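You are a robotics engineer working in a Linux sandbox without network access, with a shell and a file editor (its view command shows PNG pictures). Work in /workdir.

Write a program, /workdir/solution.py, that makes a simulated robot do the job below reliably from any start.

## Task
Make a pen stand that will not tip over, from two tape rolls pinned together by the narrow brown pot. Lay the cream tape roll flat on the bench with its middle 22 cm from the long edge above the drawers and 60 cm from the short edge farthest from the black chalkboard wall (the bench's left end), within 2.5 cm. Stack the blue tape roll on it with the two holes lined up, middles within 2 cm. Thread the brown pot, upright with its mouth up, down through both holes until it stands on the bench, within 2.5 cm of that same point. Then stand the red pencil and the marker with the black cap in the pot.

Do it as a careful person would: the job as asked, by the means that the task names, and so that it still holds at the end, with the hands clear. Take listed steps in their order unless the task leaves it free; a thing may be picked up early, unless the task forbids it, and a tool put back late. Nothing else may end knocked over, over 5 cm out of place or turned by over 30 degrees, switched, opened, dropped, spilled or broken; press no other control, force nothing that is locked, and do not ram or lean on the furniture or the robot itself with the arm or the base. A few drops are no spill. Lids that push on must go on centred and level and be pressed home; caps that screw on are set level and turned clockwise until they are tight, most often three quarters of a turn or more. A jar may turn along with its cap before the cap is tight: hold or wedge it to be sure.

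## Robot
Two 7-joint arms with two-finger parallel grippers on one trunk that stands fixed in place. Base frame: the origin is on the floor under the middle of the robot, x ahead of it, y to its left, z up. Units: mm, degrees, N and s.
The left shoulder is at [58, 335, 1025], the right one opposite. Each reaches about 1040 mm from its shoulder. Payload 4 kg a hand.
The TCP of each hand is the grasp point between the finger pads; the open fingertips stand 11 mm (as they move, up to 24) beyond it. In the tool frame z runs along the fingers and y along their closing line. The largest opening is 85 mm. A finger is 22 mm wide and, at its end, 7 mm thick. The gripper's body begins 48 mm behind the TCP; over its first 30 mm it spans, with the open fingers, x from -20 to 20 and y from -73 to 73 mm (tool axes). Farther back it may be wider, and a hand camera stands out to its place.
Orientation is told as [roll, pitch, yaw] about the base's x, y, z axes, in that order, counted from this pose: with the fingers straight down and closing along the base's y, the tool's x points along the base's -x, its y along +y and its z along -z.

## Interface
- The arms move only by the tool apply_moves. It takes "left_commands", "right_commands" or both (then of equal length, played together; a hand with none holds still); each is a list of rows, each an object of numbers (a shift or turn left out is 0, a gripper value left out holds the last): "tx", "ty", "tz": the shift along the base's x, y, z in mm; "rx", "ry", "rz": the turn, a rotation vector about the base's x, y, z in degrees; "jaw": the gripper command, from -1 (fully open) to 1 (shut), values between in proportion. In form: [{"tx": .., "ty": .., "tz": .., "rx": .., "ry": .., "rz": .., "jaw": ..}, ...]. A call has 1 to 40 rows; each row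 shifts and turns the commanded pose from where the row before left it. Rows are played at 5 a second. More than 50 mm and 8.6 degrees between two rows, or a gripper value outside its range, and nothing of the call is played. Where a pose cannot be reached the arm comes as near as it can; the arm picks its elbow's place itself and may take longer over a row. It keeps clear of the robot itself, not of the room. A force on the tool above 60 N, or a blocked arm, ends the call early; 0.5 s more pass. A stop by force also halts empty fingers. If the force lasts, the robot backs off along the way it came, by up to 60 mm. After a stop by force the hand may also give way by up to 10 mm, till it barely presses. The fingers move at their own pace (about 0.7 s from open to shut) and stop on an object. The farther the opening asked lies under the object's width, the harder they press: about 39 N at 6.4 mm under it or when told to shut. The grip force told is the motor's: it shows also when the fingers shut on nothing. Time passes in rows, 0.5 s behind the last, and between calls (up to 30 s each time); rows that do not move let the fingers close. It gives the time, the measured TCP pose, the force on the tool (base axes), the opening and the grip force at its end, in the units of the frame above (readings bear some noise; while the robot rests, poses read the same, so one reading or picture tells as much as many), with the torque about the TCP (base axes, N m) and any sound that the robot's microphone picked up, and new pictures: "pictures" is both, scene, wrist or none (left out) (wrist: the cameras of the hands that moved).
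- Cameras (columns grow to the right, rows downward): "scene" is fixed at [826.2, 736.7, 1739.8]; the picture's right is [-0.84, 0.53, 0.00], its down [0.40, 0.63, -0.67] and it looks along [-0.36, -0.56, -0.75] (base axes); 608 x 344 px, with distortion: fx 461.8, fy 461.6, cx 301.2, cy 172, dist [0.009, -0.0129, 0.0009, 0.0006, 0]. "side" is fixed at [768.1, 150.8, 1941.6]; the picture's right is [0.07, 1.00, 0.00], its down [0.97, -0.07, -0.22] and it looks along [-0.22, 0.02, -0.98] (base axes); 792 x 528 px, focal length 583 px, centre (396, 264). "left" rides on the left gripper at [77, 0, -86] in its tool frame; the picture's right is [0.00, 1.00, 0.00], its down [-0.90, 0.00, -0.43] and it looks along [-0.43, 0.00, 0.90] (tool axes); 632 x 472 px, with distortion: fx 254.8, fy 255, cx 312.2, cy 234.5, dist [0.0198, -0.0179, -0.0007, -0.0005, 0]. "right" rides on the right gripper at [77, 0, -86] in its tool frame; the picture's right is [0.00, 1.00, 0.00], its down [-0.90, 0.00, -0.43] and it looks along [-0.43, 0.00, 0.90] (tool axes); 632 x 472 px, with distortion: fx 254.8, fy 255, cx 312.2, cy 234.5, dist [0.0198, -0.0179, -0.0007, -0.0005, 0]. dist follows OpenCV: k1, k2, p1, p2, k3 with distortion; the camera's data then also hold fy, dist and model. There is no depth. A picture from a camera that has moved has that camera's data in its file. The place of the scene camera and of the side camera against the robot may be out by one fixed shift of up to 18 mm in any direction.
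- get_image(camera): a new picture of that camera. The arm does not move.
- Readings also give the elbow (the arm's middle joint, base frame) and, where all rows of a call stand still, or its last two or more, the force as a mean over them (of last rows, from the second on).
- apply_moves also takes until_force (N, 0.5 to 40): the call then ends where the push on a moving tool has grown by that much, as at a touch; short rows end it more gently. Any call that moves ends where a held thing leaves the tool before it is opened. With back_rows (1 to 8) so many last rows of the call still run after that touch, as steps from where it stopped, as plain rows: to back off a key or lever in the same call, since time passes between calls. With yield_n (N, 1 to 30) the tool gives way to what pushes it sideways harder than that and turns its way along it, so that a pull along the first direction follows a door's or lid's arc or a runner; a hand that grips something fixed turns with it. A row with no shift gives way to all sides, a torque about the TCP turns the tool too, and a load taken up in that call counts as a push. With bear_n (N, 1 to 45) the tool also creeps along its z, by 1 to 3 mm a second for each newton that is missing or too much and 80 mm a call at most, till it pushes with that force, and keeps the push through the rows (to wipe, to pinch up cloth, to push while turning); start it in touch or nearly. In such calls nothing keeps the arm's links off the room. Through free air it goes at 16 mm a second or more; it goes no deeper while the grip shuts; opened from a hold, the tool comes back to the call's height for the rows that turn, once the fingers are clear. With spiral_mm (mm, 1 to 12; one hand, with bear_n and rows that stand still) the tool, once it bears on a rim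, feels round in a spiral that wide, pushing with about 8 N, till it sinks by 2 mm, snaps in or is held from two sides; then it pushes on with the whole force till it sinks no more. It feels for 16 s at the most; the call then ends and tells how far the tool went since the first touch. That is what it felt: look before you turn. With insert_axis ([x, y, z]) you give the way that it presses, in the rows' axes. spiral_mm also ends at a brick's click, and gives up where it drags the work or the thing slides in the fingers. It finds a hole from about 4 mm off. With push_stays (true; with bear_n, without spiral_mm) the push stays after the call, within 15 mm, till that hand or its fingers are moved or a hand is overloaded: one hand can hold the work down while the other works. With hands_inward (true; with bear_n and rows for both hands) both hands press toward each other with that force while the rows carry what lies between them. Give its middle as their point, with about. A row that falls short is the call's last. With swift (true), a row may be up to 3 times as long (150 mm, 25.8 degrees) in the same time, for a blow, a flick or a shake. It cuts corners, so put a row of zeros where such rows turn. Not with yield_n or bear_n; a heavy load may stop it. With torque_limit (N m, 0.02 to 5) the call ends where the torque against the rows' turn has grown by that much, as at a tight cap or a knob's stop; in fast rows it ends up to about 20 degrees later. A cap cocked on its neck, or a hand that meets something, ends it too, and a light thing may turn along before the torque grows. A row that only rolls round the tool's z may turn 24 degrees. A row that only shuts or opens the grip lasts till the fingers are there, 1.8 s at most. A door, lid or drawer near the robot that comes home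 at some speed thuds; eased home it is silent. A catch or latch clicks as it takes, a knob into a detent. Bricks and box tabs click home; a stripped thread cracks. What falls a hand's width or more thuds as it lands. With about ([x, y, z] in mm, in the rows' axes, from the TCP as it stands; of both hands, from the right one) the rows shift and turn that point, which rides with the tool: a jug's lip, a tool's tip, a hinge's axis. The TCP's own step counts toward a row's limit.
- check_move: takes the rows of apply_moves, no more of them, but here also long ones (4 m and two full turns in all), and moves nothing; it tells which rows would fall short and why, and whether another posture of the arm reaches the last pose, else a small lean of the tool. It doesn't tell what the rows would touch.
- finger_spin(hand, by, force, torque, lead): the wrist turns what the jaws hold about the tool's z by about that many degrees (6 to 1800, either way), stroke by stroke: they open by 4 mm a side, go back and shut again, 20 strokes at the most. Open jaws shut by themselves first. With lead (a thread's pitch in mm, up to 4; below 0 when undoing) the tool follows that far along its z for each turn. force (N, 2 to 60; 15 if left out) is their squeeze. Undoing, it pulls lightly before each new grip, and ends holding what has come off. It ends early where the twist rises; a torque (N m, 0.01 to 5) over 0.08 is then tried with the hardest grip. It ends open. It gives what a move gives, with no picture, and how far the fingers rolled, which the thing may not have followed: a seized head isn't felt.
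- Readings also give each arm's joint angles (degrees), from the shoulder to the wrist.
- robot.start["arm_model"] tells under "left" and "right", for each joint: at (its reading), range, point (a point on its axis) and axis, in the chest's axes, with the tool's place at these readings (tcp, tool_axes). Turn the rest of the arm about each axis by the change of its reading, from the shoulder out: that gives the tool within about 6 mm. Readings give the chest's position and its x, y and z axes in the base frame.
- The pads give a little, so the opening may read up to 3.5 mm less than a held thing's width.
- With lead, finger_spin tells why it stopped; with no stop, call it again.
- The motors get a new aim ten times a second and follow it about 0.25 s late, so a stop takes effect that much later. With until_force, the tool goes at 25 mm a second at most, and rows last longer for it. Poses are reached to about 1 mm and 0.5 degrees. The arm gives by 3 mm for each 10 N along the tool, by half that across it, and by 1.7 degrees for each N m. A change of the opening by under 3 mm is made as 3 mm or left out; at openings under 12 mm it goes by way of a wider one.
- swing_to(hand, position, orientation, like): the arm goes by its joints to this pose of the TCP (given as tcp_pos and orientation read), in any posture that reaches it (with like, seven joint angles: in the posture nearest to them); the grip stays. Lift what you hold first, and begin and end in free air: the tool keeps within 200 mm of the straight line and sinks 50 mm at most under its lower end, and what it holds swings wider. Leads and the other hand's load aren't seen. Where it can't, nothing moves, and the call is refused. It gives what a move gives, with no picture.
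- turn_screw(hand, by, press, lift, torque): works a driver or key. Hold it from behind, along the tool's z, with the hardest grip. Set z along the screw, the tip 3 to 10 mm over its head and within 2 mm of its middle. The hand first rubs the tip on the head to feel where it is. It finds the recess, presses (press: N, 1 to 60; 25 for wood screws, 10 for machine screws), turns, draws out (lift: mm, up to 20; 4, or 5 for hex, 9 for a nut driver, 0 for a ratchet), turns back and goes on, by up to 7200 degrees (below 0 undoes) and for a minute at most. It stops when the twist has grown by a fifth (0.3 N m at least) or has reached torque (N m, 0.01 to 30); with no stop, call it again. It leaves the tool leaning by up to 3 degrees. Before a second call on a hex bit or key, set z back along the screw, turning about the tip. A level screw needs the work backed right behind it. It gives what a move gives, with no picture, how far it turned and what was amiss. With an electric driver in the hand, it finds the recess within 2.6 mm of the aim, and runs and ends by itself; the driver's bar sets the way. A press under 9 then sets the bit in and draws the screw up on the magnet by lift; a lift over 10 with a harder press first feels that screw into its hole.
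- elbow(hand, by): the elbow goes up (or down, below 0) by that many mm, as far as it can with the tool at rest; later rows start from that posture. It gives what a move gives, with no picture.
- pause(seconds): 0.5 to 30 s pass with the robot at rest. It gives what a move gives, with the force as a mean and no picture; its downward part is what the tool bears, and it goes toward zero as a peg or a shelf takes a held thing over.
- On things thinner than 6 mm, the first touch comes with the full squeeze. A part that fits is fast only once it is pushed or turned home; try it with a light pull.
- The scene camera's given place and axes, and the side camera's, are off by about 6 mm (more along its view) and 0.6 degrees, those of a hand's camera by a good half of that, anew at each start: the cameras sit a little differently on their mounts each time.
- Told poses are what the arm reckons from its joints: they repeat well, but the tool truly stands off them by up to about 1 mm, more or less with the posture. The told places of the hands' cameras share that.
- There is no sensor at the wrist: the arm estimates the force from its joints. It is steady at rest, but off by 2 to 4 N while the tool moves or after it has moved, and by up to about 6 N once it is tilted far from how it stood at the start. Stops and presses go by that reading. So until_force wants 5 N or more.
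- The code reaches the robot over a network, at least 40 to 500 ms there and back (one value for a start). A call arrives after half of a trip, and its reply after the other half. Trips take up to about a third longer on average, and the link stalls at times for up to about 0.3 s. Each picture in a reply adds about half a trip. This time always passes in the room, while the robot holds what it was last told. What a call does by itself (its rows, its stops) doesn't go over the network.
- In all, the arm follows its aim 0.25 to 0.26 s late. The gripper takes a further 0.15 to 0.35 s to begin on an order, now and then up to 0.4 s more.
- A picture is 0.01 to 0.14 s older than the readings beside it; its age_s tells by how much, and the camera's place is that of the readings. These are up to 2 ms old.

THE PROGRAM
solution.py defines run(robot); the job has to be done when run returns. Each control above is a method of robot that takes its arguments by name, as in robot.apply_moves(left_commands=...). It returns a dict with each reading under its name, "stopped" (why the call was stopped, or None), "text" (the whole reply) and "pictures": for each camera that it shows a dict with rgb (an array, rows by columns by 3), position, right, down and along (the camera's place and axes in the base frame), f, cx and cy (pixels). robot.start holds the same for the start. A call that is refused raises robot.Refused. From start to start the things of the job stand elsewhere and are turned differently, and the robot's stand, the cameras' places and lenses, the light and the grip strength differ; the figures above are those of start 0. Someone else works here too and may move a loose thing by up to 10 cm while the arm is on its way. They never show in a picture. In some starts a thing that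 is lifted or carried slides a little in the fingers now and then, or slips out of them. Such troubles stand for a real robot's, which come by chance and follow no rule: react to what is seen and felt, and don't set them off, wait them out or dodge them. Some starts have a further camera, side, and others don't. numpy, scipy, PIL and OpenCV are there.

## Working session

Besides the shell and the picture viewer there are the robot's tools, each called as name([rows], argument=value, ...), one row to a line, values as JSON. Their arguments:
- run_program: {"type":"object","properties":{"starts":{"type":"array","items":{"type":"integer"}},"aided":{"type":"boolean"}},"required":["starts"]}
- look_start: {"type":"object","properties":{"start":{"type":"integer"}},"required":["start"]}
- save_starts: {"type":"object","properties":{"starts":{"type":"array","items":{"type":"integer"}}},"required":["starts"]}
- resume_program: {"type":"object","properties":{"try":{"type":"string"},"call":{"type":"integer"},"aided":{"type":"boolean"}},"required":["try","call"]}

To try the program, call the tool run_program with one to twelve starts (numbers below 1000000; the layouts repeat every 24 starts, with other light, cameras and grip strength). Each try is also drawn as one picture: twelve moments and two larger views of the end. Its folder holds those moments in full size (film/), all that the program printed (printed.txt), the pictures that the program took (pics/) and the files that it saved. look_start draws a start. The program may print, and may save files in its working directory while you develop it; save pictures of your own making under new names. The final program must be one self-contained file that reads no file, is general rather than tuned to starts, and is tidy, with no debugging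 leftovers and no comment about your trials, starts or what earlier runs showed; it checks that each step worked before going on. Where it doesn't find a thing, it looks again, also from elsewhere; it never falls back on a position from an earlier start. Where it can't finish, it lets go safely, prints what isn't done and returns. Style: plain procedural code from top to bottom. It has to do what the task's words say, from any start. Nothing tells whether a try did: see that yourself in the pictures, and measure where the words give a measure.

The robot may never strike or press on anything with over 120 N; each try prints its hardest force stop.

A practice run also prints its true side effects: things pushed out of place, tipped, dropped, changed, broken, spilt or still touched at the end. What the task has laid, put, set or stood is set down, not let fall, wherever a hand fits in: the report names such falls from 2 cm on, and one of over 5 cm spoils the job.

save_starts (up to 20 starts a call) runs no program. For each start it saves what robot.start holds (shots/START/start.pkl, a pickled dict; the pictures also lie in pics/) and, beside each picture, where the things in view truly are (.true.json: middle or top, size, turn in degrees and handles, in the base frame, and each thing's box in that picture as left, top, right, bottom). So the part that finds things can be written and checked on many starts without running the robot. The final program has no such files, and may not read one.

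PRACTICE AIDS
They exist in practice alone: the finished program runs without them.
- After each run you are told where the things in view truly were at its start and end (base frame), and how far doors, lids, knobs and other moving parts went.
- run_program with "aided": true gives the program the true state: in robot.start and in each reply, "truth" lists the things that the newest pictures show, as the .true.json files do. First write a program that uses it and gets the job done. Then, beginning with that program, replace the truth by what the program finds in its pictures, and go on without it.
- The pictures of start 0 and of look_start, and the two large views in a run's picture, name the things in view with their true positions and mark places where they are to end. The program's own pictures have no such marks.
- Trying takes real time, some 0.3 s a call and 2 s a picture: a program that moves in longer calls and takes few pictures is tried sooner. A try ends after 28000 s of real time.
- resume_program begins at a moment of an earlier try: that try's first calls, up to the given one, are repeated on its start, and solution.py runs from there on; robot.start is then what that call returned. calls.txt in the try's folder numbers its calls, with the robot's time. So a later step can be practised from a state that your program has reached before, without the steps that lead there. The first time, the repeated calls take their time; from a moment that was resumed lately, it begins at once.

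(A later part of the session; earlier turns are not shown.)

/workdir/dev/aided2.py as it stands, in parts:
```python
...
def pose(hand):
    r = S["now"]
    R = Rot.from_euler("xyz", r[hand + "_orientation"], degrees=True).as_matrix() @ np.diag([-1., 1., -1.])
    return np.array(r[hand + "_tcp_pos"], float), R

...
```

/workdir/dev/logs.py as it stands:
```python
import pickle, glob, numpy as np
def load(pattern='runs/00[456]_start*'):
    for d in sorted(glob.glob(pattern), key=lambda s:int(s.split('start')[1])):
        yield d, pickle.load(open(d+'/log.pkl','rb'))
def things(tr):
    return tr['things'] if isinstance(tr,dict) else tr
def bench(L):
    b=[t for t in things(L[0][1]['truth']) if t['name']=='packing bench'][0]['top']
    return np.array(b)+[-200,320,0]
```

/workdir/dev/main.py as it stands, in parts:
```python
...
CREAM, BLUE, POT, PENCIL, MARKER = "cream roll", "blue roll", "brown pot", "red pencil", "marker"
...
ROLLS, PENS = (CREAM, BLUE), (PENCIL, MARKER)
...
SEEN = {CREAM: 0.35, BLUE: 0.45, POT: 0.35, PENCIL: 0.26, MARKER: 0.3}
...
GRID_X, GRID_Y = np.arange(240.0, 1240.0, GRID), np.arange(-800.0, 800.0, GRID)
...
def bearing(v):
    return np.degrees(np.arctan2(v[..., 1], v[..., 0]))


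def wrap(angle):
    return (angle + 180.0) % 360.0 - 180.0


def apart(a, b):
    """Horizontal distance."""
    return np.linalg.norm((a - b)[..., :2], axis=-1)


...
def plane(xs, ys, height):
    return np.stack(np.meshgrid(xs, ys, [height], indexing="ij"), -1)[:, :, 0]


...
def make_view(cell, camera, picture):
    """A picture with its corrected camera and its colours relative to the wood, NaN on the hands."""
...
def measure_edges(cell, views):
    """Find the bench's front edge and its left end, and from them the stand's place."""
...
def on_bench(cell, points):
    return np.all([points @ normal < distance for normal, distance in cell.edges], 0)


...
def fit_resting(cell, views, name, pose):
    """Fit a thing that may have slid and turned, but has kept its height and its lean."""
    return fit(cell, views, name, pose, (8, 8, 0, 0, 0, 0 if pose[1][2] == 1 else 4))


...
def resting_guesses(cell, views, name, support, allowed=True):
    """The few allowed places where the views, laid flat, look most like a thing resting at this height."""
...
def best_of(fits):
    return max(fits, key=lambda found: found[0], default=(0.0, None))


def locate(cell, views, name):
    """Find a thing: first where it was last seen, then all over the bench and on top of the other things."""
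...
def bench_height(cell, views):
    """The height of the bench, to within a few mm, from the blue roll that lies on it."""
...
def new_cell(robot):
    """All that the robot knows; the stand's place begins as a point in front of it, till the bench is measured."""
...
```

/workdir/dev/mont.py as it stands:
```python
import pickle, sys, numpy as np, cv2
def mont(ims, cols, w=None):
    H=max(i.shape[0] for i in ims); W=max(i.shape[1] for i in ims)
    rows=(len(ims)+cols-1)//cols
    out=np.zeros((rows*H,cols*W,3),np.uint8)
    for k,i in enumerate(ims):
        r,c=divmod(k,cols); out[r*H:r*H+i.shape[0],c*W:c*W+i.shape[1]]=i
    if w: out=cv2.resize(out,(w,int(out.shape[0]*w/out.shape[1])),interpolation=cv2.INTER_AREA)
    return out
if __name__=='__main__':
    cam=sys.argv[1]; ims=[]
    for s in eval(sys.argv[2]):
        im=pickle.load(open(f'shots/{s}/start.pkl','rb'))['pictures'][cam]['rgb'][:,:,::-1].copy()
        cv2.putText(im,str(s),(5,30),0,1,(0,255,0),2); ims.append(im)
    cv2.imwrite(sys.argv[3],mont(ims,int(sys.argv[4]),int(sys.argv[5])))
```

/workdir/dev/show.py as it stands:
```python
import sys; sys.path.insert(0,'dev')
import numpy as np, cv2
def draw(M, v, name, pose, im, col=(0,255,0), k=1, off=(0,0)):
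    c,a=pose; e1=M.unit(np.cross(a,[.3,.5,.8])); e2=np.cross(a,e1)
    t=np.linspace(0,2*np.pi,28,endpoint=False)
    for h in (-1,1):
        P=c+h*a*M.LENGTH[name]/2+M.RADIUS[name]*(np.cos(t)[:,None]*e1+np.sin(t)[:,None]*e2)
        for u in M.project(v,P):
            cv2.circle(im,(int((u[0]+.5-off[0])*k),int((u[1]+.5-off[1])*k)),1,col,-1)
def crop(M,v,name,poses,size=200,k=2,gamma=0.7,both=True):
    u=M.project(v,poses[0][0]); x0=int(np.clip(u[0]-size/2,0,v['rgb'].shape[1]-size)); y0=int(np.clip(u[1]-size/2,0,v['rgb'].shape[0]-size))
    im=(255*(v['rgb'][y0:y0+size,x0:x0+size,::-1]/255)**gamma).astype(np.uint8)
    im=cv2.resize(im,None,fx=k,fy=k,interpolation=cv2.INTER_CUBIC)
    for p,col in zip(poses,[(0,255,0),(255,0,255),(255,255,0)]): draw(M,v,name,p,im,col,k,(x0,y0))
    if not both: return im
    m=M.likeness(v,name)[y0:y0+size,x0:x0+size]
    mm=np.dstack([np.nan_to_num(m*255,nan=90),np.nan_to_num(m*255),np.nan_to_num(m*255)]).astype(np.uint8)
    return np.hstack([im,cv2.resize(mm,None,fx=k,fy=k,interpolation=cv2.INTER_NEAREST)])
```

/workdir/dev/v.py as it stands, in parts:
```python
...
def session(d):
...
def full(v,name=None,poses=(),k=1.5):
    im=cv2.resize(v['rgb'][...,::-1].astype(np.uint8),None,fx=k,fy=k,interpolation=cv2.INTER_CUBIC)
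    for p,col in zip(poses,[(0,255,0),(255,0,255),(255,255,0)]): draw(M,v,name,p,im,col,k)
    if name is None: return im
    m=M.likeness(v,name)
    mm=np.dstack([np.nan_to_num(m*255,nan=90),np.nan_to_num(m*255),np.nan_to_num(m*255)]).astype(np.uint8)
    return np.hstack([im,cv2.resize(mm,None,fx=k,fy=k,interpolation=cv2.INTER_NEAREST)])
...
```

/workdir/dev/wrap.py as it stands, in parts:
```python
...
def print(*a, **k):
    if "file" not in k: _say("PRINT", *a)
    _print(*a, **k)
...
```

run_program(starts=[24,25,26,27,28,29,30,31,32,33,34,35], aided=true)

```text
start 24: the program ran to its end; ended at 35 s after 17 calls; force stops 0; side effects: none; picture: runs/010_start24/film.png
truly, at the start (base frame, mm): masking tape middle [779.0, 252.0, 862.0], turned 103.0 degrees; packing bench top [912.0, -270.0, 850.0], turned -90.0 degrees; masking tape middle [689.0, -145.0, 862.0], turned 129.0 degrees; brush pot middle [841.0, -72.0, 900.0], turned -45.0 degrees; pencil middle [548.0, 283.0, 854.0], turned -93.0 degrees; brush pot top [841.0, -72.0, 854.0], turned -45.0 degrees; marker middle [582.0, -36.0, 858.0], turned -90.0 degrees; marker cap middle [583.0, 18.0, 858.0], turned -90.0 degrees; middle bench drawer middle [699.0, -270.0, 730.0], slid to 0.0 (shut 0.0, open 360.0)
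truly, at the end (base frame, mm): masking tape middle [779.0, 252.0, 862.0], turned 103.0 degrees; packing bench top [912.0, -270.0, 850.0], turned -90.0 degrees; masking tape middle [689.0, -145.0, 862.0], turned 129.0 degrees; brush pot middle [841.0, -72.0, 900.0], turned -45.0 degrees; pencil middle [548.0, 283.0, 854.0], turned -93.0 degrees; brush pot top [841.0, -72.0, 854.0], turned -45.0 degrees; marker middle [582.0, -36.0, 858.0], turned -90.0 degrees
truly, parts that move: middle bench drawer slides from 0 (shut) to 360 (open) mm: 0 at the start, 0 to 0 on the way, 0 at the end

start 25: the program ran to its end; ended at 34 s after 18 calls; force stops 0; side effects: none; picture: runs/010_start25/film.png
truly, at the start (base frame, mm): masking tape middle [540.0, 76.0, 862.0], turned -87.0 degrees; packing bench top [812.0, -320.0, 850.0], turned -90.0 degrees; masking tape middle [676.0, -197.0, 862.0], turned -74.0 degrees; brush pot middle [727.0, -3.0, 900.0], turned -54.0 degrees; pencil middle [427.0, 190.0, 854.0], turned 63.0 degrees; brush pot top [727.0, -3.0, 854.0], turned -54.0 degrees; marker middle [482.0, -86.0, 858.0], turned -90.0 degrees; marker cap middle [482.0, -32.0, 858.0], turned -90.0 degrees; middle bench drawer middle [599.0, -320.0, 730.0], slid to 0.0 (shut 0.0, open 360.0); left bench drawer middle [599.0, 227.0, 730.0], slid to 0.0 (shut 0.0, open 360.0)
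truly, at the end (base frame, mm): masking tape middle [540.0, 76.0, 862.0], turned -87.0 degrees; packing bench top [812.0, -320.0, 850.0], turned -90.0 degrees; masking tape middle [676.0, -197.0, 862.0], turned -74.0 degrees; brush pot middle [727.0, -3.0, 900.0], turned -54.0 degrees; pencil middle [427.0, 190.0, 854.0], turned 63.0 degrees; brush pot top [727.0, -3.0, 854.0], turned -54.0 degrees; marker middle [482.0, -86.0, 858.0], turned -90.0 degrees
truly, parts that move: middle bench drawer slides from 0 (shut) to 360 (open) mm: 0 at the start, 0 to 0 on the way, 0 at the end; left bench drawer slides from 0 (shut) to 360 (open) mm: 0 at the start, 0 to 0 on the way, 0 at the end; desk fan vanes turns from 0 (shut) to 180 (open) degrees: 0 at the start, 0 to 0 on the way, 0 at the end

start 26: the program ran to its end; ended at 28 s after 16 calls; force stops 0; side effects: none; picture: runs/010_start26/film.png
truly, at the start (base frame, mm): masking tape middle [679.0, 165.0, 862.0], turned 87.0 degrees; packing bench top [862.0, -270.0, 850.0], turned -90.0 degrees; masking tape middle [630.0, -133.0, 862.0], turned -173.0 degrees; brush pot middle [797.0, 67.0, 900.0], turned 6.0 degrees; pencil middle [577.0, 326.0, 854.0], turned 7.0 degrees; brush pot top [797.0, 67.0, 854.0], turned 6.0 degrees; marker middle [532.0, -36.0, 858.0], turned -90.0 degrees; marker cap middle [533.0, 18.0, 858.0], turned -90.0 degrees; left bench drawer middle [649.0, 277.0, 730.0], slid to 0.0 (shut 0.0, open 360.0)
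truly, at the end (base frame, mm): masking tape middle [679.0, 165.0, 862.0], turned 87.0 degrees; packing bench top [862.0, -270.0, 850.0], turned -90.0 degrees; masking tape middle [630.0, -133.0, 862.0], turned -173.0 degrees; brush pot middle [797.0, 67.0, 900.0], turned 6.0 degrees; pencil middle [577.0, 326.0, 854.0], turned 7.0 degrees; brush pot top [797.0, 67.0, 854.0], turned 6.0 degrees; marker middle [532.0, -36.0, 858.0], turned -90.0 degrees
truly, parts that move: left bench drawer slides from 0 (shut) to 360 (open) mm: 0 at the start, 0 to 0 on the way, 0 at the end

start 27: the program ran to its end; ended at 36 s after 18 calls; force stops 0; side effects: none; picture: runs/010_start27/film.png
truly, at the start (base frame, mm): masking tape middle [692.0, 186.0, 862.0], turned -91.0 degrees; packing bench top [812.0, -320.0, 850.0], turned -90.0 degrees; masking tape middle [571.0, -136.0, 862.0], turned -174.0 degrees; brush pot middle [753.0, 13.0, 900.0], turned -165.0 degrees; pencil middle [409.0, 32.0, 854.0], turned -98.0 degrees; brush pot top [753.0, 13.0, 854.0], turned -165.0 degrees; marker middle [483.0, -86.0, 858.0], turned -90.0 degrees; marker cap middle [483.0, -32.0, 858.0], turned -90.0 degrees
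truly, at the end (base frame, mm): masking tape middle [692.0, 186.0, 862.0], turned -91.0 degrees; packing bench top [812.0, -320.0, 850.0], turned -90.0 degrees; masking tape middle [571.0, -136.0, 862.0], turned -174.0 degrees; brush pot middle [753.0, 13.0, 900.0], turned -165.0 degrees; pencil middle [409.0, 32.0, 854.0], turned -98.0 degrees; brush pot top [753.0, 13.0, 854.0], turned -165.0 degrees; marker middle [483.0, -86.0, 858.0], turned -90.0 degrees
truly, parts that move: desk fan vanes turns from 0 (shut) to 180 (open) degrees: 0 at the start, 0 to 0 on the way, 0 at the end

start 28: the program ran to its end; ended at 29 s after 16 calls; force stops 0; side effects: none; picture: runs/010_start28/film.png
truly, at the start (base frame, mm): masking tape middle [779.0, 207.0, 862.0], turned 53.0 degrees; packing bench top [862.0, -270.0, 850.0], turned -90.0 degrees; masking tape middle [647.0, -127.0, 862.0], turned 18.0 degrees; brush pot middle [858.0, -48.0, 900.0], turned -38.0 degrees; pencil middle [496.0, 239.0, 854.0], turned 68.0 degrees; brush pot top [858.0, -48.0, 854.0], turned -38.0 degrees; marker middle [532.0, -36.0, 858.0], turned -90.0 degrees; marker cap middle [533.0, 18.0, 858.0], turned -90.0 degrees; left bench drawer middle [649.0, 277.0, 730.0], slid to 0.0 (shut 0.0, open 360.0)
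truly, at the end (base frame, mm): masking tape middle [779.0, 207.0, 862.0], turned 53.0 degrees; packing bench top [862.0, -270.0, 850.0], turned -90.0 degrees; masking tape middle [647.0, -127.0, 862.0], turned 18.0 degrees; brush pot middle [858.0, -48.0, 900.0], turned -38.0 degrees; pencil middle [496.0, 239.0, 854.0], turned 68.0 degrees; brush pot top [858.0, -48.0, 854.0], turned -38.0 degrees; marker middle [532.0, -36.0, 858.0], turned -90.0 degrees
truly, parts that move: left bench drawer slides from 0 (shut) to 360 (open) mm: 0 at the start, 0 to 0 on the way, 0 at the end

start 29: the program ran to its end; ended at 38 s after 16 calls; force stops 0; side effects: none; picture: runs/010_start29/film.png
truly, at the start (base frame, mm): masking tape middle [689.0, 71.0, 862.0], turned -150.0 degrees; packing bench top [912.0, -320.0, 850.0], turned -90.0 degrees; masking tape middle [790.0, -225.0, 862.0], turned -21.0 degrees; brush pot middle [924.0, -79.0, 900.0], turned 172.0 degrees; pencil middle [597.0, 368.0, 854.0], turned 37.0 degrees; marker middle [582.0, -86.0, 858.0], turned -90.0 degrees; marker cap middle [582.0, -32.0, 858.0], turned -90.0 degrees; left bench drawer middle [699.0, 227.0, 730.0], slid to 0.0 (shut 0.0, open 360.0)
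truly, at the end (base frame, mm): masking tape middle [689.0, 71.0, 862.0], turned -150.0 degrees; packing bench top [912.0, -320.0, 850.0], turned -90.0 degrees; masking tape middle [790.0, -225.0, 862.0], turned -21.0 degrees; brush pot middle [924.0, -79.0, 900.0], turned 172.0 degrees; pencil middle [597.0, 368.0, 854.0], turned 37.0 degrees; brush pot top [924.0, -79.0, 854.0], turned 172.0 degrees; marker middle [582.0, -86.0, 858.0], turned -90.0 degrees
truly, parts that move: left bench drawer slides from 0 (shut) to 360 (open) mm: 0 at the start, 0 to 0 on the way, 0 at the end

start 30: the program ran to its end; ended at 32 s after 16 calls; force stops 0; side effects: none; picture: runs/010_start30/film.png
truly, at the start (base frame, mm): masking tape middle [794.0, 40.0, 862.0], turned -70.0 degrees; packing bench top [912.0, -370.0, 850.0], turned -90.0 degrees; masking tape middle [705.0, -246.0, 862.0], turned -124.0 degrees; brush pot middle [869.0, -173.0, 900.0], turned 162.0 degrees; pencil middle [582.0, 98.0, 854.0], turned 106.0 degrees; brush pot top [869.0, -173.0, 854.0], turned 162.0 degrees; marker middle [583.0, -136.0, 858.0], turned -90.0 degrees; marker cap middle [583.0, -82.0, 858.0], turned -90.0 degrees; left bench drawer middle [699.0, 177.0, 730.0], slid to 0.0 (shut 0.0, open 360.0)
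truly, at the end (base frame, mm): masking tape middle [794.0, 40.0, 862.0], turned -70.0 degrees; packing bench top [912.0, -370.0, 850.0], turned -90.0 degrees; masking tape middle [705.0, -246.0, 862.0], turned -124.0 degrees; brush pot middle [869.0, -173.0, 900.0], turned 162.0 degrees; pencil middle [582.0, 98.0, 854.0], turned 106.0 degrees; brush pot top [869.0, -173.0, 854.0], turned 162.0 degrees; marker middle [583.0, -136.0, 858.0], turned -90.0 degrees
truly, parts that move: left bench drawer slides from 0 (shut) to 360 (open) mm: 0 at the start, 0 to 0 on the way, 0 at the end

start 31: the program ran to its end; ended at 30 s after 16 calls; force stops 0; side effects: none; picture: runs/010_start31/film.png
truly, at the start (base frame, mm): masking tape middle [627.0, 212.0, 862.0], turned 79.0 degrees; packing bench top [862.0, -320.0, 850.0], turned -90.0 degrees; masking tape middle [747.0, -166.0, 862.0], turned 153.0 degrees; brush pot middle [779.0, 47.0, 900.0], turned -10.0 degrees; pencil middle [477.0, 66.0, 854.0], turned 108.0 degrees; brush pot top [779.0, 47.0, 854.0], turned -10.0 degrees; marker middle [532.0, -86.0, 858.0], turned -90.0 degrees; marker cap middle [532.0, -32.0, 858.0], turned -90.0 degrees; middle bench drawer middle [649.0, -320.0, 730.0], slid to 0.0 (shut 0.0, open 360.0)
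truly, at the end (base frame, mm): masking tape middle [627.0, 212.0, 862.0], turned 79.0 degrees; packing bench top [862.0, -320.0, 850.0], turned -90.0 degrees; masking tape middle [747.0, -166.0, 862.0], turned 153.0 degrees; brush pot middle [779.0, 47.0, 900.0], turned -10.0 degrees; pencil middle [477.0, 66.0, 854.0], turned 108.0 degrees; brush pot top [779.0, 47.0, 854.0], turned -10.0 degrees; marker middle [532.0, -86.0, 858.0], turned -90.0 degrees
truly, parts that move: middle bench drawer slides from 0 (shut) to 360 (open) mm: 0 at the start, 0 to 0 on the way, 0 at the end

start 32: the program ran to its end; ended at 30 s after 16 calls; force stops 0; side effects: none; picture: runs/010_start32/film.png
truly, at the start (base frame, mm): masking tape middle [633.0, 41.0, 862.0], turned -115.0 degrees; packing bench top [862.0, -320.0, 850.0], turned -90.0 degrees; masking tape middle [669.0, -222.0, 862.0], turned 150.0 degrees; brush pot middle [830.0, -8.0, 900.0], turned -36.0 degrees; pencil middle [633.0, 262.0, 854.0], turned -123.0 degrees; brush pot top [830.0, -8.0, 854.0], turned -36.0 degrees; marker middle [533.0, -86.0, 858.0], turned -90.0 degrees; marker cap middle [533.0, -32.0, 858.0], turned -90.0 degrees; middle bench drawer middle [649.0, -320.0, 730.0], slid to 0.0 (shut 0.0, open 360.0)
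truly, at the end (base frame, mm): masking tape middle [633.0, 41.0, 862.0], turned -115.0 degrees; packing bench top [862.0, -320.0, 850.0], turned -90.0 degrees; masking tape middle [669.0, -222.0, 862.0], turned 150.0 degrees; brush pot middle [830.0, -8.0, 900.0], turned -36.0 degrees; pencil middle [633.0, 262.0, 854.0], turned -123.0 degrees; brush pot top [830.0, -8.0, 854.0], turned -36.0 degrees; marker middle [533.0, -86.0, 858.0], turned -90.0 degrees
truly, parts that move: middle bench drawer slides from 0 (shut) to 360 (open) mm: 0 at the start, 0 to 0 on the way, 0 at the end

start 33: the program ran to its end; ended at 30 s after 16 calls; force stops 0; side effects: none; picture: runs/010_start33/film.png
truly, at the start (base frame, mm): masking tape middle [587.0, 195.0, 862.0], turned -105.0 degrees; packing bench top [812.0, -320.0, 850.0], turned -90.0 degrees; masking tape middle [615.0, -185.0, 862.0], turned -45.0 degrees; brush pot middle [753.0, 28.0, 900.0], turned 120.0 degrees; pencil middle [402.0, 206.0, 854.0], turned -93.0 degrees; brush pot top [753.0, 28.0, 854.0], turned 120.0 degrees; marker middle [482.0, -86.0, 858.0], turned -90.0 degrees; marker cap middle [482.0, -32.0, 858.0], turned -90.0 degrees; middle bench drawer middle [599.0, -320.0, 730.0], slid to 0.0 (shut 0.0, open 360.0)
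truly, at the end (base frame, mm): masking tape middle [587.0, 195.0, 862.0], turned -105.0 degrees; packing bench top [812.0, -320.0, 850.0], turned -90.0 degrees; masking tape middle [615.0, -185.0, 862.0], turned -45.0 degrees; brush pot middle [753.0, 28.0, 900.0], turned 120.0 degrees; pencil middle [402.0, 206.0, 854.0], turned -93.0 degrees; brush pot top [753.0, 28.0, 854.0], turned 120.0 degrees; marker middle [482.0, -86.0, 858.0], turned -90.0 degrees
truly, parts that move: middle bench drawer slides from 0 (shut) to 360 (open) mm: 0 at the start, 0 to 0 on the way, 0 at the end; desk fan vanes turns from 0 (shut) to 180 (open) degrees: 0 at the start, 0 to 0 on the way, 0 at the end

start 34: the program ran to its end; ended at 30 s after 17 calls; force stops 0; side effects: none; picture: runs/010_start34/film.png
truly, at the start (base frame, mm): masking tape middle [667.0, 22.0, 862.0], turned 9.0 degrees; packing bench top [862.0, -370.0, 850.0], turned -90.0 degrees; masking tape middle [640.0, -212.0, 862.0], turned -147.0 degrees; brush pot middle [840.0, -175.0, 900.0], turned 59.0 degrees; pencil middle [573.0, 154.0, 854.0], turned 179.0 degrees; brush pot top [840.0, -175.0, 854.0], turned 59.0 degrees; marker middle [532.0, -136.0, 858.0], turned -90.0 degrees; marker cap middle [532.0, -82.0, 858.0], turned -90.0 degrees
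truly, at the end (base frame, mm): masking tape middle [667.0, 22.0, 862.0], turned 9.0 degrees; packing bench top [862.0, -370.0, 850.0], turned -90.0 degrees; masking tape middle [640.0, -212.0, 862.0], turned -147.0 degrees; brush pot middle [840.0, -175.0, 900.0], turned 59.0 degrees; pencil middle [573.0, 154.0, 854.0], turned 179.0 degrees; brush pot top [840.0, -175.0, 854.0], turned 59.0 degrees; marker middle [532.0, -136.0, 858.0], turned -90.0 degrees

start 35: the program ran to its end; ended at 30 s after 17 calls; force stops 0; side effects: none; picture: runs/010_start35/film.png
truly, at the start (base frame, mm): masking tape middle [831.0, 238.0, 862.0], turned -49.0 degrees; packing bench top [912.0, -270.0, 850.0], turned -90.0 degrees; masking tape middle [839.0, -136.0, 862.0], turned -169.0 degrees; brush pot middle [897.0, 93.0, 900.0], turned 80.0 degrees; pencil middle [556.0, 254.0, 854.0], turned 33.0 degrees; brush pot top [897.0, 93.0, 854.0], turned 80.0 degrees; marker middle [582.0, -36.0, 858.0], turned -90.0 degrees; marker cap middle [583.0, 18.0, 858.0], turned -90.0 degrees; left bench drawer middle [699.0, 277.0, 730.0], slid to 0.0 (shut 0.0, open 360.0)
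truly, at the end (base frame, mm): masking tape middle [831.0, 238.0, 862.0], turned -49.0 degrees; packing bench top [912.0, -270.0, 850.0], turned -90.0 degrees; masking tape middle [839.0, -136.0, 862.0], turned -169.0 degrees; brush pot middle [897.0, 93.0, 900.0], turned 80.0 degrees; pencil middle [556.0, 254.0, 854.0], turned 33.0 degrees; brush pot top [897.0, 93.0, 854.0], turned 80.0 degrees; marker middle [582.0, -36.0, 858.0], turned -90.0 degrees
truly, parts that move: left bench drawer slides from 0 (shut) to 360 (open) mm: 0 at the start, 0 to 0 on the way, 0 at the end
```

run_program(starts=[36,37,38,39,40,41,42,43,44,45,46,47], aided=true)

```text
start 36: the program ran to its end; ended at 35 s after 17 calls; force stops 0; side effects: none; picture: runs/011_start36/film.png
truly, at the start (base frame, mm): masking tape middle [677.0, 13.0, 862.0], turned -158.0 degrees; packing bench top [862.0, -370.0, 850.0], turned -90.0 degrees; masking tape middle [767.0, -213.0, 862.0], turned -176.0 degrees; brush pot middle [847.0, -46.0, 900.0], turned 167.0 degrees; pencil middle [500.0, 86.0, 854.0], turned 13.0 degrees; brush pot top [847.0, -46.0, 854.0], turned 167.0 degrees; marker middle [533.0, -136.0, 858.0], turned -90.0 degrees; marker cap middle [533.0, -82.0, 858.0], turned -90.0 degrees
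truly, at the end (base frame, mm): masking tape middle [677.0, 13.0, 862.0], turned -158.0 degrees; packing bench top [862.0, -370.0, 850.0], turned -90.0 degrees; masking tape middle [767.0, -213.0, 862.0], turned -176.0 degrees; brush pot middle [847.0, -46.0, 900.0], turned 167.0 degrees; pencil middle [500.0, 86.0, 854.0], turned 13.0 degrees; brush pot top [847.0, -46.0, 854.0], turned 167.0 degrees; marker middle [533.0, -136.0, 858.0], turned -90.0 degrees

start 37: the program ran to its end; ended at 42 s after 17 calls; force stops 0; side effects: none; picture: runs/011_start37/film.png
truly, at the start (base frame, mm): masking tape middle [738.0, 72.0, 862.0], turned 116.0 degrees; packing bench top [862.0, -320.0, 850.0], turned -90.0 degrees; masking tape middle [694.0, -182.0, 862.0], turned -92.0 degrees; brush pot middle [868.0, -112.0, 900.0], turned -15.0 degrees; pencil middle [474.0, 278.0, 854.0], turned -94.0 degrees; brush pot top [868.0, -112.0, 854.0], turned -15.0 degrees; marker middle [533.0, -86.0, 858.0], turned -90.0 degrees; marker cap middle [533.0, -32.0, 858.0], turned -90.0 degrees; left bench drawer middle [649.0, 227.0, 730.0], slid to 0.0 (shut 0.0, open 360.0)
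truly, at the end (base frame, mm): masking tape middle [738.0, 72.0, 862.0], turned 116.0 degrees; packing bench top [862.0, -320.0, 850.0], turned -90.0 degrees; masking tape middle [694.0, -182.0, 862.0], turned -92.0 degrees; brush pot middle [868.0, -112.0, 900.0], turned -15.0 degrees; pencil middle [474.0, 278.0, 854.0], turned -94.0 degrees; brush pot top [868.0, -112.0, 854.0], turned -15.0 degrees; marker middle [533.0, -86.0, 858.0], turned -90.0 degrees
truly, parts that move: left bench drawer slides from 0 (shut) to 360 (open) mm: 0 at the start, 0 to 0 on the way, 0 at the end

start 38: the program ran to its end; ended at 30 s after 16 calls; force stops 0; side effects: none; picture: runs/011_start38/film.png
truly, at the start (base frame, mm): masking tape middle [766.0, 29.0, 862.0], turned 35.0 degrees; packing bench top [912.0, -370.0, 850.0], turned -90.0 degrees; masking tape middle [837.0, -264.0, 862.0], turned 11.0 degrees; brush pot middle [911.0, -133.0, 900.0], turned -87.0 degrees; pencil middle [539.0, 270.0, 854.0], turned -75.0 degrees; brush pot top [911.0, -133.0, 854.0], turned -87.0 degrees; marker middle [582.0, -136.0, 858.0], turned -90.0 degrees; marker cap middle [582.0, -82.0, 858.0], turned -90.0 degrees
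truly, at the end (base frame, mm): masking tape middle [766.0, 29.0, 862.0], turned 35.0 degrees; packing bench top [912.0, -370.0, 850.0], turned -90.0 degrees; masking tape middle [837.0, -264.0, 862.0], turned 11.0 degrees; brush pot middle [911.0, -133.0, 900.0], turned -87.0 degrees; pencil middle [539.0, 270.0, 854.0], turned -75.0 degrees; brush pot top [911.0, -133.0, 854.0], turned -87.0 degrees; marker middle [582.0, -136.0, 858.0], turned -90.0 degrees

start 39: the program ran to its end; ended at 28 s after 16 calls; force stops 0; side effects: none; picture: runs/011_start39/film.png
truly, at the start (base frame, mm): masking tape middle [727.0, 166.0, 862.0], turned -86.0 degrees; packing bench top [862.0, -320.0, 850.0], turned -90.0 degrees; masking tape middle [709.0, -161.0, 862.0], turned -167.0 degrees; brush pot middle [843.0, -23.0, 900.0], turned -63.0 degrees; pencil middle [512.0, 162.0, 854.0], turned -135.0 degrees; brush pot top [843.0, -23.0, 854.0], turned -63.0 degrees; marker middle [532.0, -86.0, 858.0], turned -90.0 degrees; marker cap middle [532.0, -32.0, 858.0], turned -90.0 degrees
truly, at the end (base frame, mm): masking tape middle [727.0, 166.0, 862.0], turned -86.0 degrees; packing bench top [862.0, -320.0, 850.0], turned -90.0 degrees; masking tape middle [709.0, -161.0, 862.0], turned -167.0 degrees; brush pot middle [843.0, -23.0, 900.0], turned -63.0 degrees; pencil middle [512.0, 162.0, 854.0], turned -135.0 degrees; brush pot top [843.0, -23.0, 854.0], turned -63.0 degrees; marker middle [532.0, -86.0, 858.0], turned -90.0 degrees

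start 40: the program ran to its end; ended at 34 s after 16 calls; force stops 0; side effects: none; picture: runs/011_start40/film.png
truly, at the start (base frame, mm): masking tape middle [722.0, 207.0, 862.0], turned 3.0 degrees; packing bench top [912.0, -320.0, 850.0], turned -90.0 degrees; masking tape middle [711.0, -138.0, 862.0], turned -106.0 degrees; brush pot middle [841.0, -37.0, 900.0], turned -46.0 degrees; pencil middle [588.0, 196.0, 854.0], turned 97.0 degrees; brush pot top [841.0, -37.0, 854.0], turned -46.0 degrees; marker middle [582.0, -86.0, 858.0], turned -90.0 degrees; marker cap middle [582.0, -32.0, 858.0], turned -90.0 degrees
truly, at the end (base frame, mm): masking tape middle [722.0, 207.0, 862.0], turned 3.0 degrees; packing bench top [912.0, -320.0, 850.0], turned -90.0 degrees; masking tape middle [711.0, -138.0, 862.0], turned -106.0 degrees; brush pot middle [841.0, -37.0, 900.0], turned -46.0 degrees; pencil middle [588.0, 196.0, 854.0], turned 97.0 degrees; brush pot top [841.0, -37.0, 854.0], turned -46.0 degrees; marker middle [582.0, -86.0, 858.0], turned -90.0 degrees

start 41: the program ran to its end; ended at 33 s after 16 calls; force stops 0; side effects: none; picture: runs/011_start41/film.png
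truly, at the start (base frame, mm): masking tape middle [704.0, 71.0, 862.0], turned 75.0 degrees; packing bench top [862.0, -320.0, 850.0], turned -90.0 degrees; masking tape middle [666.0, -215.0, 862.0], turned -76.0 degrees; brush pot middle [790.0, -122.0, 900.0], turned 61.0 degrees; pencil middle [504.0, 191.0, 854.0], turned -87.0 degrees; brush pot top [790.0, -122.0, 854.0], turned 61.0 degrees; marker middle [532.0, -86.0, 858.0], turned -90.0 degrees; marker cap middle [532.0, -32.0, 858.0], turned -90.0 degrees; middle bench drawer middle [649.0, -320.0, 730.0], slid to 0.0 (shut 0.0, open 360.0)
truly, at the end (base frame, mm): masking tape middle [704.0, 71.0, 862.0], turned 75.0 degrees; packing bench top [862.0, -320.0, 850.0], turned -90.0 degrees; masking tape middle [666.0, -215.0, 862.0], turned -76.0 degrees; brush pot middle [790.0, -122.0, 900.0], turned 61.0 degrees; pencil middle [504.0, 191.0, 854.0], turned -87.0 degrees; brush pot top [790.0, -122.0, 854.0], turned 61.0 degrees; marker middle [532.0, -86.0, 858.0], turned -90.0 degrees
truly, parts that move: middle bench drawer slides from 0 (shut) to 360 (open) mm: 0 at the start, 0 to 0 on the way, 0 at the end

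start 42: the program ran to its end; ended at 30 s after 16 calls; force stops 0; side effects: none; picture: runs/011_start42/film.png
truly, at the start (base frame, mm): masking tape middle [721.0, 121.0, 862.0], turned -5.0 degrees; packing bench top [912.0, -320.0, 850.0], turned -90.0 degrees; masking tape middle [679.0, -146.0, 862.0], turned 84.0 degrees; brush pot middle [839.0, -119.0, 900.0], turned 75.0 degrees; pencil middle [530.0, 252.0, 854.0], turned -115.0 degrees; brush pot top [839.0, -119.0, 854.0], turned 75.0 degrees; marker middle [582.0, -86.0, 858.0], turned -90.0 degrees; marker cap middle [582.0, -32.0, 858.0], turned -90.0 degrees
truly, at the end (base frame, mm): masking tape middle [721.0, 121.0, 862.0], turned -5.0 degrees; packing bench top [912.0, -320.0, 850.0], turned -90.0 degrees; masking tape middle [679.0, -146.0, 862.0], turned 84.0 degrees; brush pot middle [839.0, -119.0, 900.0], turned 75.0 degrees; pencil middle [530.0, 252.0, 854.0], turned -115.0 degrees; brush pot top [839.0, -119.0, 854.0], turned 75.0 degrees; marker middle [582.0, -86.0, 858.0], turned -90.0 degrees

start 43: the program ran to its end; ended at 36 s after 17 calls; force stops 0; side effects: none; picture: runs/011_start43/film.png
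truly, at the start (base frame, mm): masking tape middle [811.0, 255.0, 862.0], turned 175.0 degrees; packing bench top [912.0, -270.0, 850.0], turned -90.0 degrees; masking tape middle [823.0, -166.0, 862.0], turned 106.0 degrees; brush pot middle [932.0, -13.0, 900.0], turned -84.0 degrees; pencil middle [506.0, -39.0, 854.0], turned -99.0 degrees; brush pot top [932.0, -13.0, 854.0], turned -84.0 degrees; marker middle [582.0, -36.0, 858.0], turned -90.0 degrees; marker cap middle [583.0, 18.0, 858.0], turned -90.0 degrees
truly, at the end (base frame, mm): masking tape middle [811.0, 255.0, 862.0], turned 175.0 degrees; packing bench top [912.0, -270.0, 850.0], turned -90.0 degrees; masking tape middle [823.0, -166.0, 862.0], turned 106.0 degrees; brush pot middle [932.0, -13.0, 900.0], turned -84.0 degrees; pencil middle [506.0, -39.0, 854.0], turned -99.0 degrees; brush pot top [932.0, -13.0, 854.0], turned -84.0 degrees; marker middle [582.0, -36.0, 858.0], turned -90.0 degrees

start 44: the program ran to its end; ended at 29 s after 16 calls; force stops 0; side effects: none; picture: runs/011_start44/film.png
truly, at the start (base frame, mm): masking tape middle [618.0, 173.0, 862.0], turned 69.0 degrees; packing bench top [812.0, -270.0, 850.0], turned -90.0 degrees; masking tape middle [636.0, -103.0, 862.0], turned 1.0 degrees; brush pot middle [737.0, 16.0, 900.0], turned -169.0 degrees; pencil middle [523.0, 402.0, 854.0], turned 153.0 degrees; brush pot top [737.0, 16.0, 854.0], turned -169.0 degrees; marker middle [482.0, -36.0, 858.0], turned -90.0 degrees; marker cap middle [483.0, 18.0, 858.0], turned -90.0 degrees; middle bench drawer middle [599.0, -270.0, 730.0], slid to 0.0 (shut 0.0, open 360.0)
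truly, at the end (base frame, mm): masking tape middle [618.0, 173.0, 862.0], turned 69.0 degrees; packing bench top [812.0, -270.0, 850.0], turned -90.0 degrees; masking tape middle [636.0, -103.0, 862.0], turned 1.0 degrees; brush pot middle [737.0, 16.0, 900.0], turned -169.0 degrees; pencil middle [523.0, 402.0, 854.0], turned 153.0 degrees; brush pot top [737.0, 16.0, 854.0], turned -169.0 degrees; marker middle [482.0, -36.0, 858.0], turned -90.0 degrees
truly, parts that move: middle bench drawer slides from 0 (shut) to 360 (open) mm: 0 at the start, 0 to 0 on the way, 0 at the end

start 45: the program ran to its end; ended at 29 s after 16 calls; force stops 0; side effects: none; picture: runs/011_start45/film.png
truly, at the start (base frame, mm): masking tape middle [640.0, 100.0, 862.0], turned -76.0 degrees; packing bench top [812.0, -270.0, 850.0], turned -90.0 degrees; masking tape middle [583.0, -127.0, 862.0], turned -94.0 degrees; brush pot middle [822.0, -60.0, 900.0], turned 141.0 degrees; pencil middle [420.0, 164.0, 854.0], turned -86.0 degrees; brush pot top [822.0, -60.0, 854.0], turned 141.0 degrees; marker middle [483.0, -36.0, 858.0], turned -90.0 degrees; marker cap middle [483.0, 18.0, 858.0], turned -90.0 degrees; middle bench drawer middle [599.0, -270.0, 730.0], slid to 0.0 (shut 0.0, open 360.0)
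truly, at the end (base frame, mm): masking tape middle [640.0, 100.0, 862.0], turned -76.0 degrees; packing bench top [812.0, -270.0, 850.0], turned -90.0 degrees; masking tape middle [583.0, -127.0, 862.0], turned -94.0 degrees; brush pot middle [822.0, -60.0, 900.0], turned 141.0 degrees; pencil middle [420.0, 164.0, 854.0], turned -86.0 degrees; brush pot top [822.0, -60.0, 854.0], turned 141.0 degrees; marker middle [483.0, -36.0, 858.0], turned -90.0 degrees
truly, parts that move: middle bench drawer slides from 0 (shut) to 360 (open) mm: 0 at the start, 0 to 0 on the way, 0 at the end

start 46: the program ran to its end; ended at 30 s after 16 calls; force stops 0; side effects: none; picture: runs/011_start46/film.png
truly, at the start (base frame, mm): masking tape middle [717.0, 100.0, 862.0], turned -147.0 degrees; packing bench top [912.0, -270.0, 850.0], turned -90.0 degrees; masking tape middle [724.0, -139.0, 862.0], turned -58.0 degrees; brush pot middle [874.0, -48.0, 900.0], turned 158.0 degrees; pencil middle [567.0, 150.0, 854.0], turned 111.0 degrees; brush pot top [874.0, -48.0, 854.0], turned 158.0 degrees; marker middle [582.0, -36.0, 858.0], turned -90.0 degrees; marker cap middle [583.0, 18.0, 858.0], turned -90.0 degrees
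truly, at the end (base frame, mm): masking tape middle [717.0, 100.0, 862.0], turned -147.0 degrees; packing bench top [912.0, -270.0, 850.0], turned -90.0 degrees; masking tape middle [724.0, -139.0, 862.0], turned -58.0 degrees; brush pot middle [874.0, -48.0, 900.0], turned 158.0 degrees; pencil middle [567.0, 150.0, 854.0], turned 111.0 degrees; brush pot top [874.0, -48.0, 854.0], turned 158.0 degrees; marker middle [582.0, -36.0, 858.0], turned -90.0 degrees

start 47: the program ran to its end; ended at 28 s after 16 calls; force stops 0; side effects: none; picture: runs/011_start47/film.png
truly, at the start (base frame, mm): masking tape middle [764.0, 200.0, 862.0], turned -97.0 degrees; packing bench top [912.0, -320.0, 850.0], turned -90.0 degrees; masking tape middle [728.0, -195.0, 862.0], turned -32.0 degrees; brush pot middle [869.0, -40.0, 900.0], turned -131.0 degrees; pencil middle [590.0, 192.0, 854.0], turned -103.0 degrees; brush pot top [869.0, -40.0, 854.0], turned -131.0 degrees; marker middle [582.0, -86.0, 858.0], turned -90.0 degrees; marker cap middle [582.0, -32.0, 858.0], turned -90.0 degrees
truly, at the end (base frame, mm): masking tape middle [764.0, 200.0, 862.0], turned -97.0 degrees; packing bench top [912.0, -320.0, 850.0], turned -90.0 degrees; masking tape middle [728.0, -195.0, 862.0], turned -32.0 degrees; brush pot middle [869.0, -40.0, 900.0], turned -131.0 degrees; pencil middle [590.0, 192.0, 854.0], turned -103.0 degrees; brush pot top [869.0, -40.0, 854.0], turned -131.0 degrees; marker middle [582.0, -86.0, 858.0], turned -90.0 degrees
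```

```bash
cd /workdir; cat > dev/t12.py <<'EOF'
import os; os.environ['OMP_NUM_THREADS']='1'; os.environ['OPENBLAS_NUM_THREADS']='1'
from v import *
import glob, multiprocessing as mp, time
cv2.setNumThreads(1)
def truth(L):
    tr=things(L[0][1]['truth']); tp=[t['centre'] for t in tr if t['name']=='masking tape']
    tp=sorted(tp,key=lambda c:-c[1])
    g=lambda n:[t['centre'] for t in tr if t['name']==n and 'centre' in t][0]
    return {'a':tp[0],'b':tp[1],POT:g('brush pot'),PENCIL:g('pencil'),MARKER:g('marker')}
def job(d):
    t0=time.time()
    L=pickle.load(open(d+'/log.pkl','rb'))
    cell=new_cell(SimpleNamespace(start=L[0][1])); G=bench(L); T=truth(L)
    ks=[k for k,(t,r) in enumerate(L) if k and r['call']=='get_image']
    def view(k):
        r=L[k][1]; cell.now=r['readings']; c=r['args']['camera']; return make_view(cell,c,r['pictures'][c])
    views=[view(k) for k in ks[:4]]
    out=d[-7:]+' '
    try:
        cell.goal[2]=bench_height(cell,views); out+=f'h{cell.goal[2]-G[2]:+.0f} '
        measure_edges(cell,views); out+=f'g0{(cell.goal-G)[:2].round(0)} '
        cell.goal[2]=850.3; measure_edges(cell,views); out+=f'g{(cell.goal-G)[:2].round(0)} {[round(float(wrap(bearing(n)-a)),1) for (n,_),a in zip(cell.edges,(180,90))]} '
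    except Setback as e: return out+str(e)
    views=[view(k) for k in ks[:2]]
    for n in (BLUE,CREAM,POT,PENCIL,MARKER):
        s=locate(cell,views,n)
        if n not in cell.pose: out+=f'| {n[:4]} MISS {s:.2f}'; continue
        c=cell.pose[n][0]
        e=min(apart(c,np.array(T[k])) for k in 'ab') if n in ROLLS else apart(c,np.array(T[n]))
        out+=f'| {n[:4]} {s:.2f} e{e:.0f}{"!!" if e>10 else ""}'
        if n==MARKER and cell.pose[n][1][1]<0.9: out+=' DIR!'
        # best false
        keep=cell.pose.pop(n); ground=plane(GRID_X,GRID_Y,0)
        al=on_bench(cell,ground)&(apart(ground,c)>(130 if n in PENS else 100))
        f=best_of(fit_resting(cell,views,n,g) for g in resting_guesses(cell,views,n,cell.goal[2],al))
        out+=f' f{f[0]:.2f}'+(str((f[1][0]-G)[:2].round(-1).astype(int)) if f[0]>0.75*SEEN[n] else ''); cell.pose[n]=keep
    return out+f' {time.time()-t0:.0f}s'
if __name__=='__main__':
    with mp.Pool(2) as p:
        for o in p.imap(job,sorted(glob.glob('runs/01[01]_start*'))): print(o,flush=True)
EOF
time python dev/t12.py
```

```text
start24 h+1 g0[-2.  4.] g[-2.  4.] [0.0, -1.0] | blue 0.80 e2 f0.05| crea 0.44 e2 f0.10| brow 0.65 e3 f0.29[ 330 -150]| red  0.56 e4 f0.13| mark 0.60 e2 f0.31[360 430] 12s
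start25 h+0 g0[-4.  2.] g[-4.  2.] [-0.5, -0.5] | blue 0.86 e4 f0.05| crea 0.53 e4 f0.18| brow 0.71 e4 f0.16| red  0.77 e5 f0.07| mark 0.73 e4 f0.27[120 560] 11s
start26 h+1 g0[0. 2.] g[0. 4.] [0.0, 0.5] | blue 0.91 e2 f0.05| crea 0.62 e2 f0.11| brow 0.73 e1 f0.14| red  0.83 e7 f0.09| mark 0.76 e5 f0.27[120 560] 11s
start27 h+0 g0[2. 2.] g[2. 2.] [0.0, 0.0] | blue 0.90 e4 f0.05| crea 0.53 e5 f0.12| brow 0.68 e5 f0.30[-240 -320]| red  0.74 e8 f0.07| mark 0.75 e3 f0.27[130 560] 11s
start28 h-2 g0[-2.  6.] g[-2.  2.] [-0.5, -0.5] | blue 0.73 e2 f0.05| crea 0.41 e2 f0.12| brow 0.52 e3 f0.20| red  0.81 e6 f0.07| mark 0.55 e4 f0.26[120 560] 12s
start29 h-5 g0[-2. 10.] g[-2.  6.] [0.0, 0.0] | blue 0.51 e1 f0.07| crea 0.46 e2 f0.10| brow 0.49 e4 f0.28[ 330 -150]| red  0.85 e8 f0.22[ 370 -180]| mark 0.44 e4 f0.35[360 360] 12s
start30 h+2 g0[-2. -0.] g[-2.  2.] [0.0, 0.5] | blue 0.86 e2 f0.07| crea 0.59 e1 f0.11| brow 0.73 e2 f0.27[ 330 -170]| red  0.75 e6 f0.11| mark 0.74 e5 f0.25[120 560] 11s
start31 h-0 g0[-2.  4.] g[-2.  4.] [0.0, 0.0] | blue 0.88 e2 f0.05| crea 0.52 e2 f0.13| brow 0.73 e2 f0.16| red  0.87 e10 f0.11| mark 0.79 e7 f0.27[120 560] 11s
start32 h+3 g0[-2. -2.] g[-4. -0.] [0.0, 0.0] | blue 0.80 e2 f0.06| crea 0.55 e2 f0.12| brow 0.68 e4 f0.19| red  0.71 e6 f0.07| mark 0.69 e4 f0.26[120 560] 11s
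start33 h+2 g0[-2. -2.] g[-2. -2.] [0.0, -1.0] | blue 0.54 e3 f0.06| crea 0.45 e2 f0.16| brow 0.58 e7 f0.24| red  0.46 e5 f0.07| mark 0.37 e1 f0.27[130 560] 13s
start34 h+3 g0[-0. -0.] g[-0.  2.] [0.0, 0.5] | blue 0.86 e1 f0.06| crea 0.57 e2 f0.14| brow 0.74 e1 f0.20| red  0.87 e5 f0.13| mark 0.81 e7 f0.26[120 560] 11s
start35 h+3 g0[-2.  0.] g[-2.  0.] [0.0, 0.0] | blue 0.73 e1 f0.14| crea 0.45 e1 f0.11| brow 0.60 e2 f0.28[ 330 -160]| red  0.62 e5 f0.12| mark 0.53 e3 f0.32[350 410] 11s
start36 h+3 g0[-2. -0.] g[-2.  2.] [0.0, 0.5] | blue 0.69 e1 f0.06| crea 0.56 e0 f0.15| brow 0.67 e2 f0.19| red  0.67 e5 f0.09| mark 0.64 e5 f0.27[120 560] 10s
start37 h+0 g0[-2.  4.] g[-2.  4.] [0.0, 0.5] | blue 0.83 e1 f0.05| crea 0.58 e1 f0.12| brow 0.62 e2 f0.17| red  0.66 e6 f0.07| mark 0.58 e5 f0.26[130 560] 9s
start38 h+2 g0[-4. -0.] g[-4.  2.] [0.0, 0.0] | blue 0.75 e1 f0.08| crea 0.56 e1 f0.10| brow 0.66 e3 f0.22| red  0.45 e3 f0.13| mark 0.59 e6 f0.26[120 560] 10s
start39 h-0 g0[-4.  2.] g[-4.  2.] [0.0, 0.0] | blue 0.90 e2 f0.05| crea 0.53 e4 f0.13| brow 0.64 e4 f0.17| red  0.77 e9 f0.08| mark 0.68 e5 f0.23[110 320] 10s
start40 h+4 g0[ 0. -2.] g[ 0. -0.] [0.0, 0.0] | blue 0.70 e4 f0.09| crea 0.47 e4 f0.11| brow 0.67 e4 f0.23| red  0.54 e4 f0.24[ 370 -170]| mark 0.57 e4 f0.25[120 560] 10s
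start41 h+1 g0[-2.  0.] g[-2.  2.] [0.0, 0.0] | blue 0.88 e0 f0.06| crea 0.60 e1 f0.15| brow 0.72 e0 f0.18| red  0.41 e1 f0.08| mark 0.69 e6 f0.27[120 560] 10s
start42 h-1 g0[-2.  4.] g[-2.  2.] [0.0, -0.5] | blue 0.89 e1 f0.10| crea 0.60 e2 f0.11| brow 0.69 e2 f0.15| red  0.60 e1 f0.10| mark 0.71 e5 f0.33[350 430] 10s
start43 h-1 g0[-4.  4.] g[-4.  2.] [0.0, 0.0] | blue 0.79 e2 f0.09| crea 0.51 e3 f0.13| brow 0.59 e2 f0.22| red  0.71 e5 f0.42[ 360 -170]| mark 0.68 e5 f0.36[350 410] 11s
start44 h-2 g0[0. 8.] g[0. 6.] [0.0, 0.0] | blue 0.82 e2 f0.05| crea 0.57 e3 f0.12| brow 0.66 e3 f0.18| red  0.85 e5 f0.07| mark 0.73 e6 f0.27[120 560] 11s
start45 h+3 g0[ 0. -4.] g[-2. -2.] [-0.5, -0.5] | blue 0.73 e2 f0.05| crea 0.50 e1 f0.11| brow 0.60 e3 f0.26[ 280 -170]| red  0.48 e4 f0.07| mark 0.55 e4 f0.24[120 320] 10s
start46 h-3 g0[-0. 12.] g[-0. 10.] [0.0, 0.5] | blue 0.72 e4 f0.06| crea 0.62 e4 f0.13| brow 0.62 e6 f0.15| red  0.80 e9 f0.12| mark 0.68 e9 f0.46[360 450] 11s
start47 h+3 g0[0. 5.] g[0. 5.] [0.0, 0.5] | blue 0.84 e4 f0.13| crea 0.44 e6 f0.10| brow 0.65 e3 f0.23| red  0.53 e7 f0.17| mark 0.63 e9 f0.37[240 320] 11s
real	2m12.790s
user	4m16.692s
sys	0m2.404s
```

```bash
cd /workdir; cat > dev/t10.py <<'EOF'
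from v import *
ims=[]
for d,n in (('runs/010_start29',MARKER),('runs/010_start33',MARKER),('runs/011_start46',MARKER)):
    L,cell,view=session(d); ks=[k for k,(t,r) in enumerate(L) if k and r['call']=='get_image']
    print(d,cell.mount)
    a,b=view(ks[0]),view(ks[1])
    ims.append(np.hstack([full(a,k=1),full(b,n,[],1)]))
cv2.imwrite('dev/m1.png',np.vstack(ims))
EOF
python dev/t10.py
```

```text
runs/010_start29 {'left': array([ 1.2,  1.2, -2. ]), 'right': array([ 0.8,  0. , -3.8])}
runs/010_start33 {'left': array([4.4, 3. , 6.4]), 'right': array([ 0.4, -1.4,  1. ])}
runs/011_start46 {'left': array([-3.6,  1.6, -3.6]), 'right': array([3.2, 2.4, 1.6])}
```

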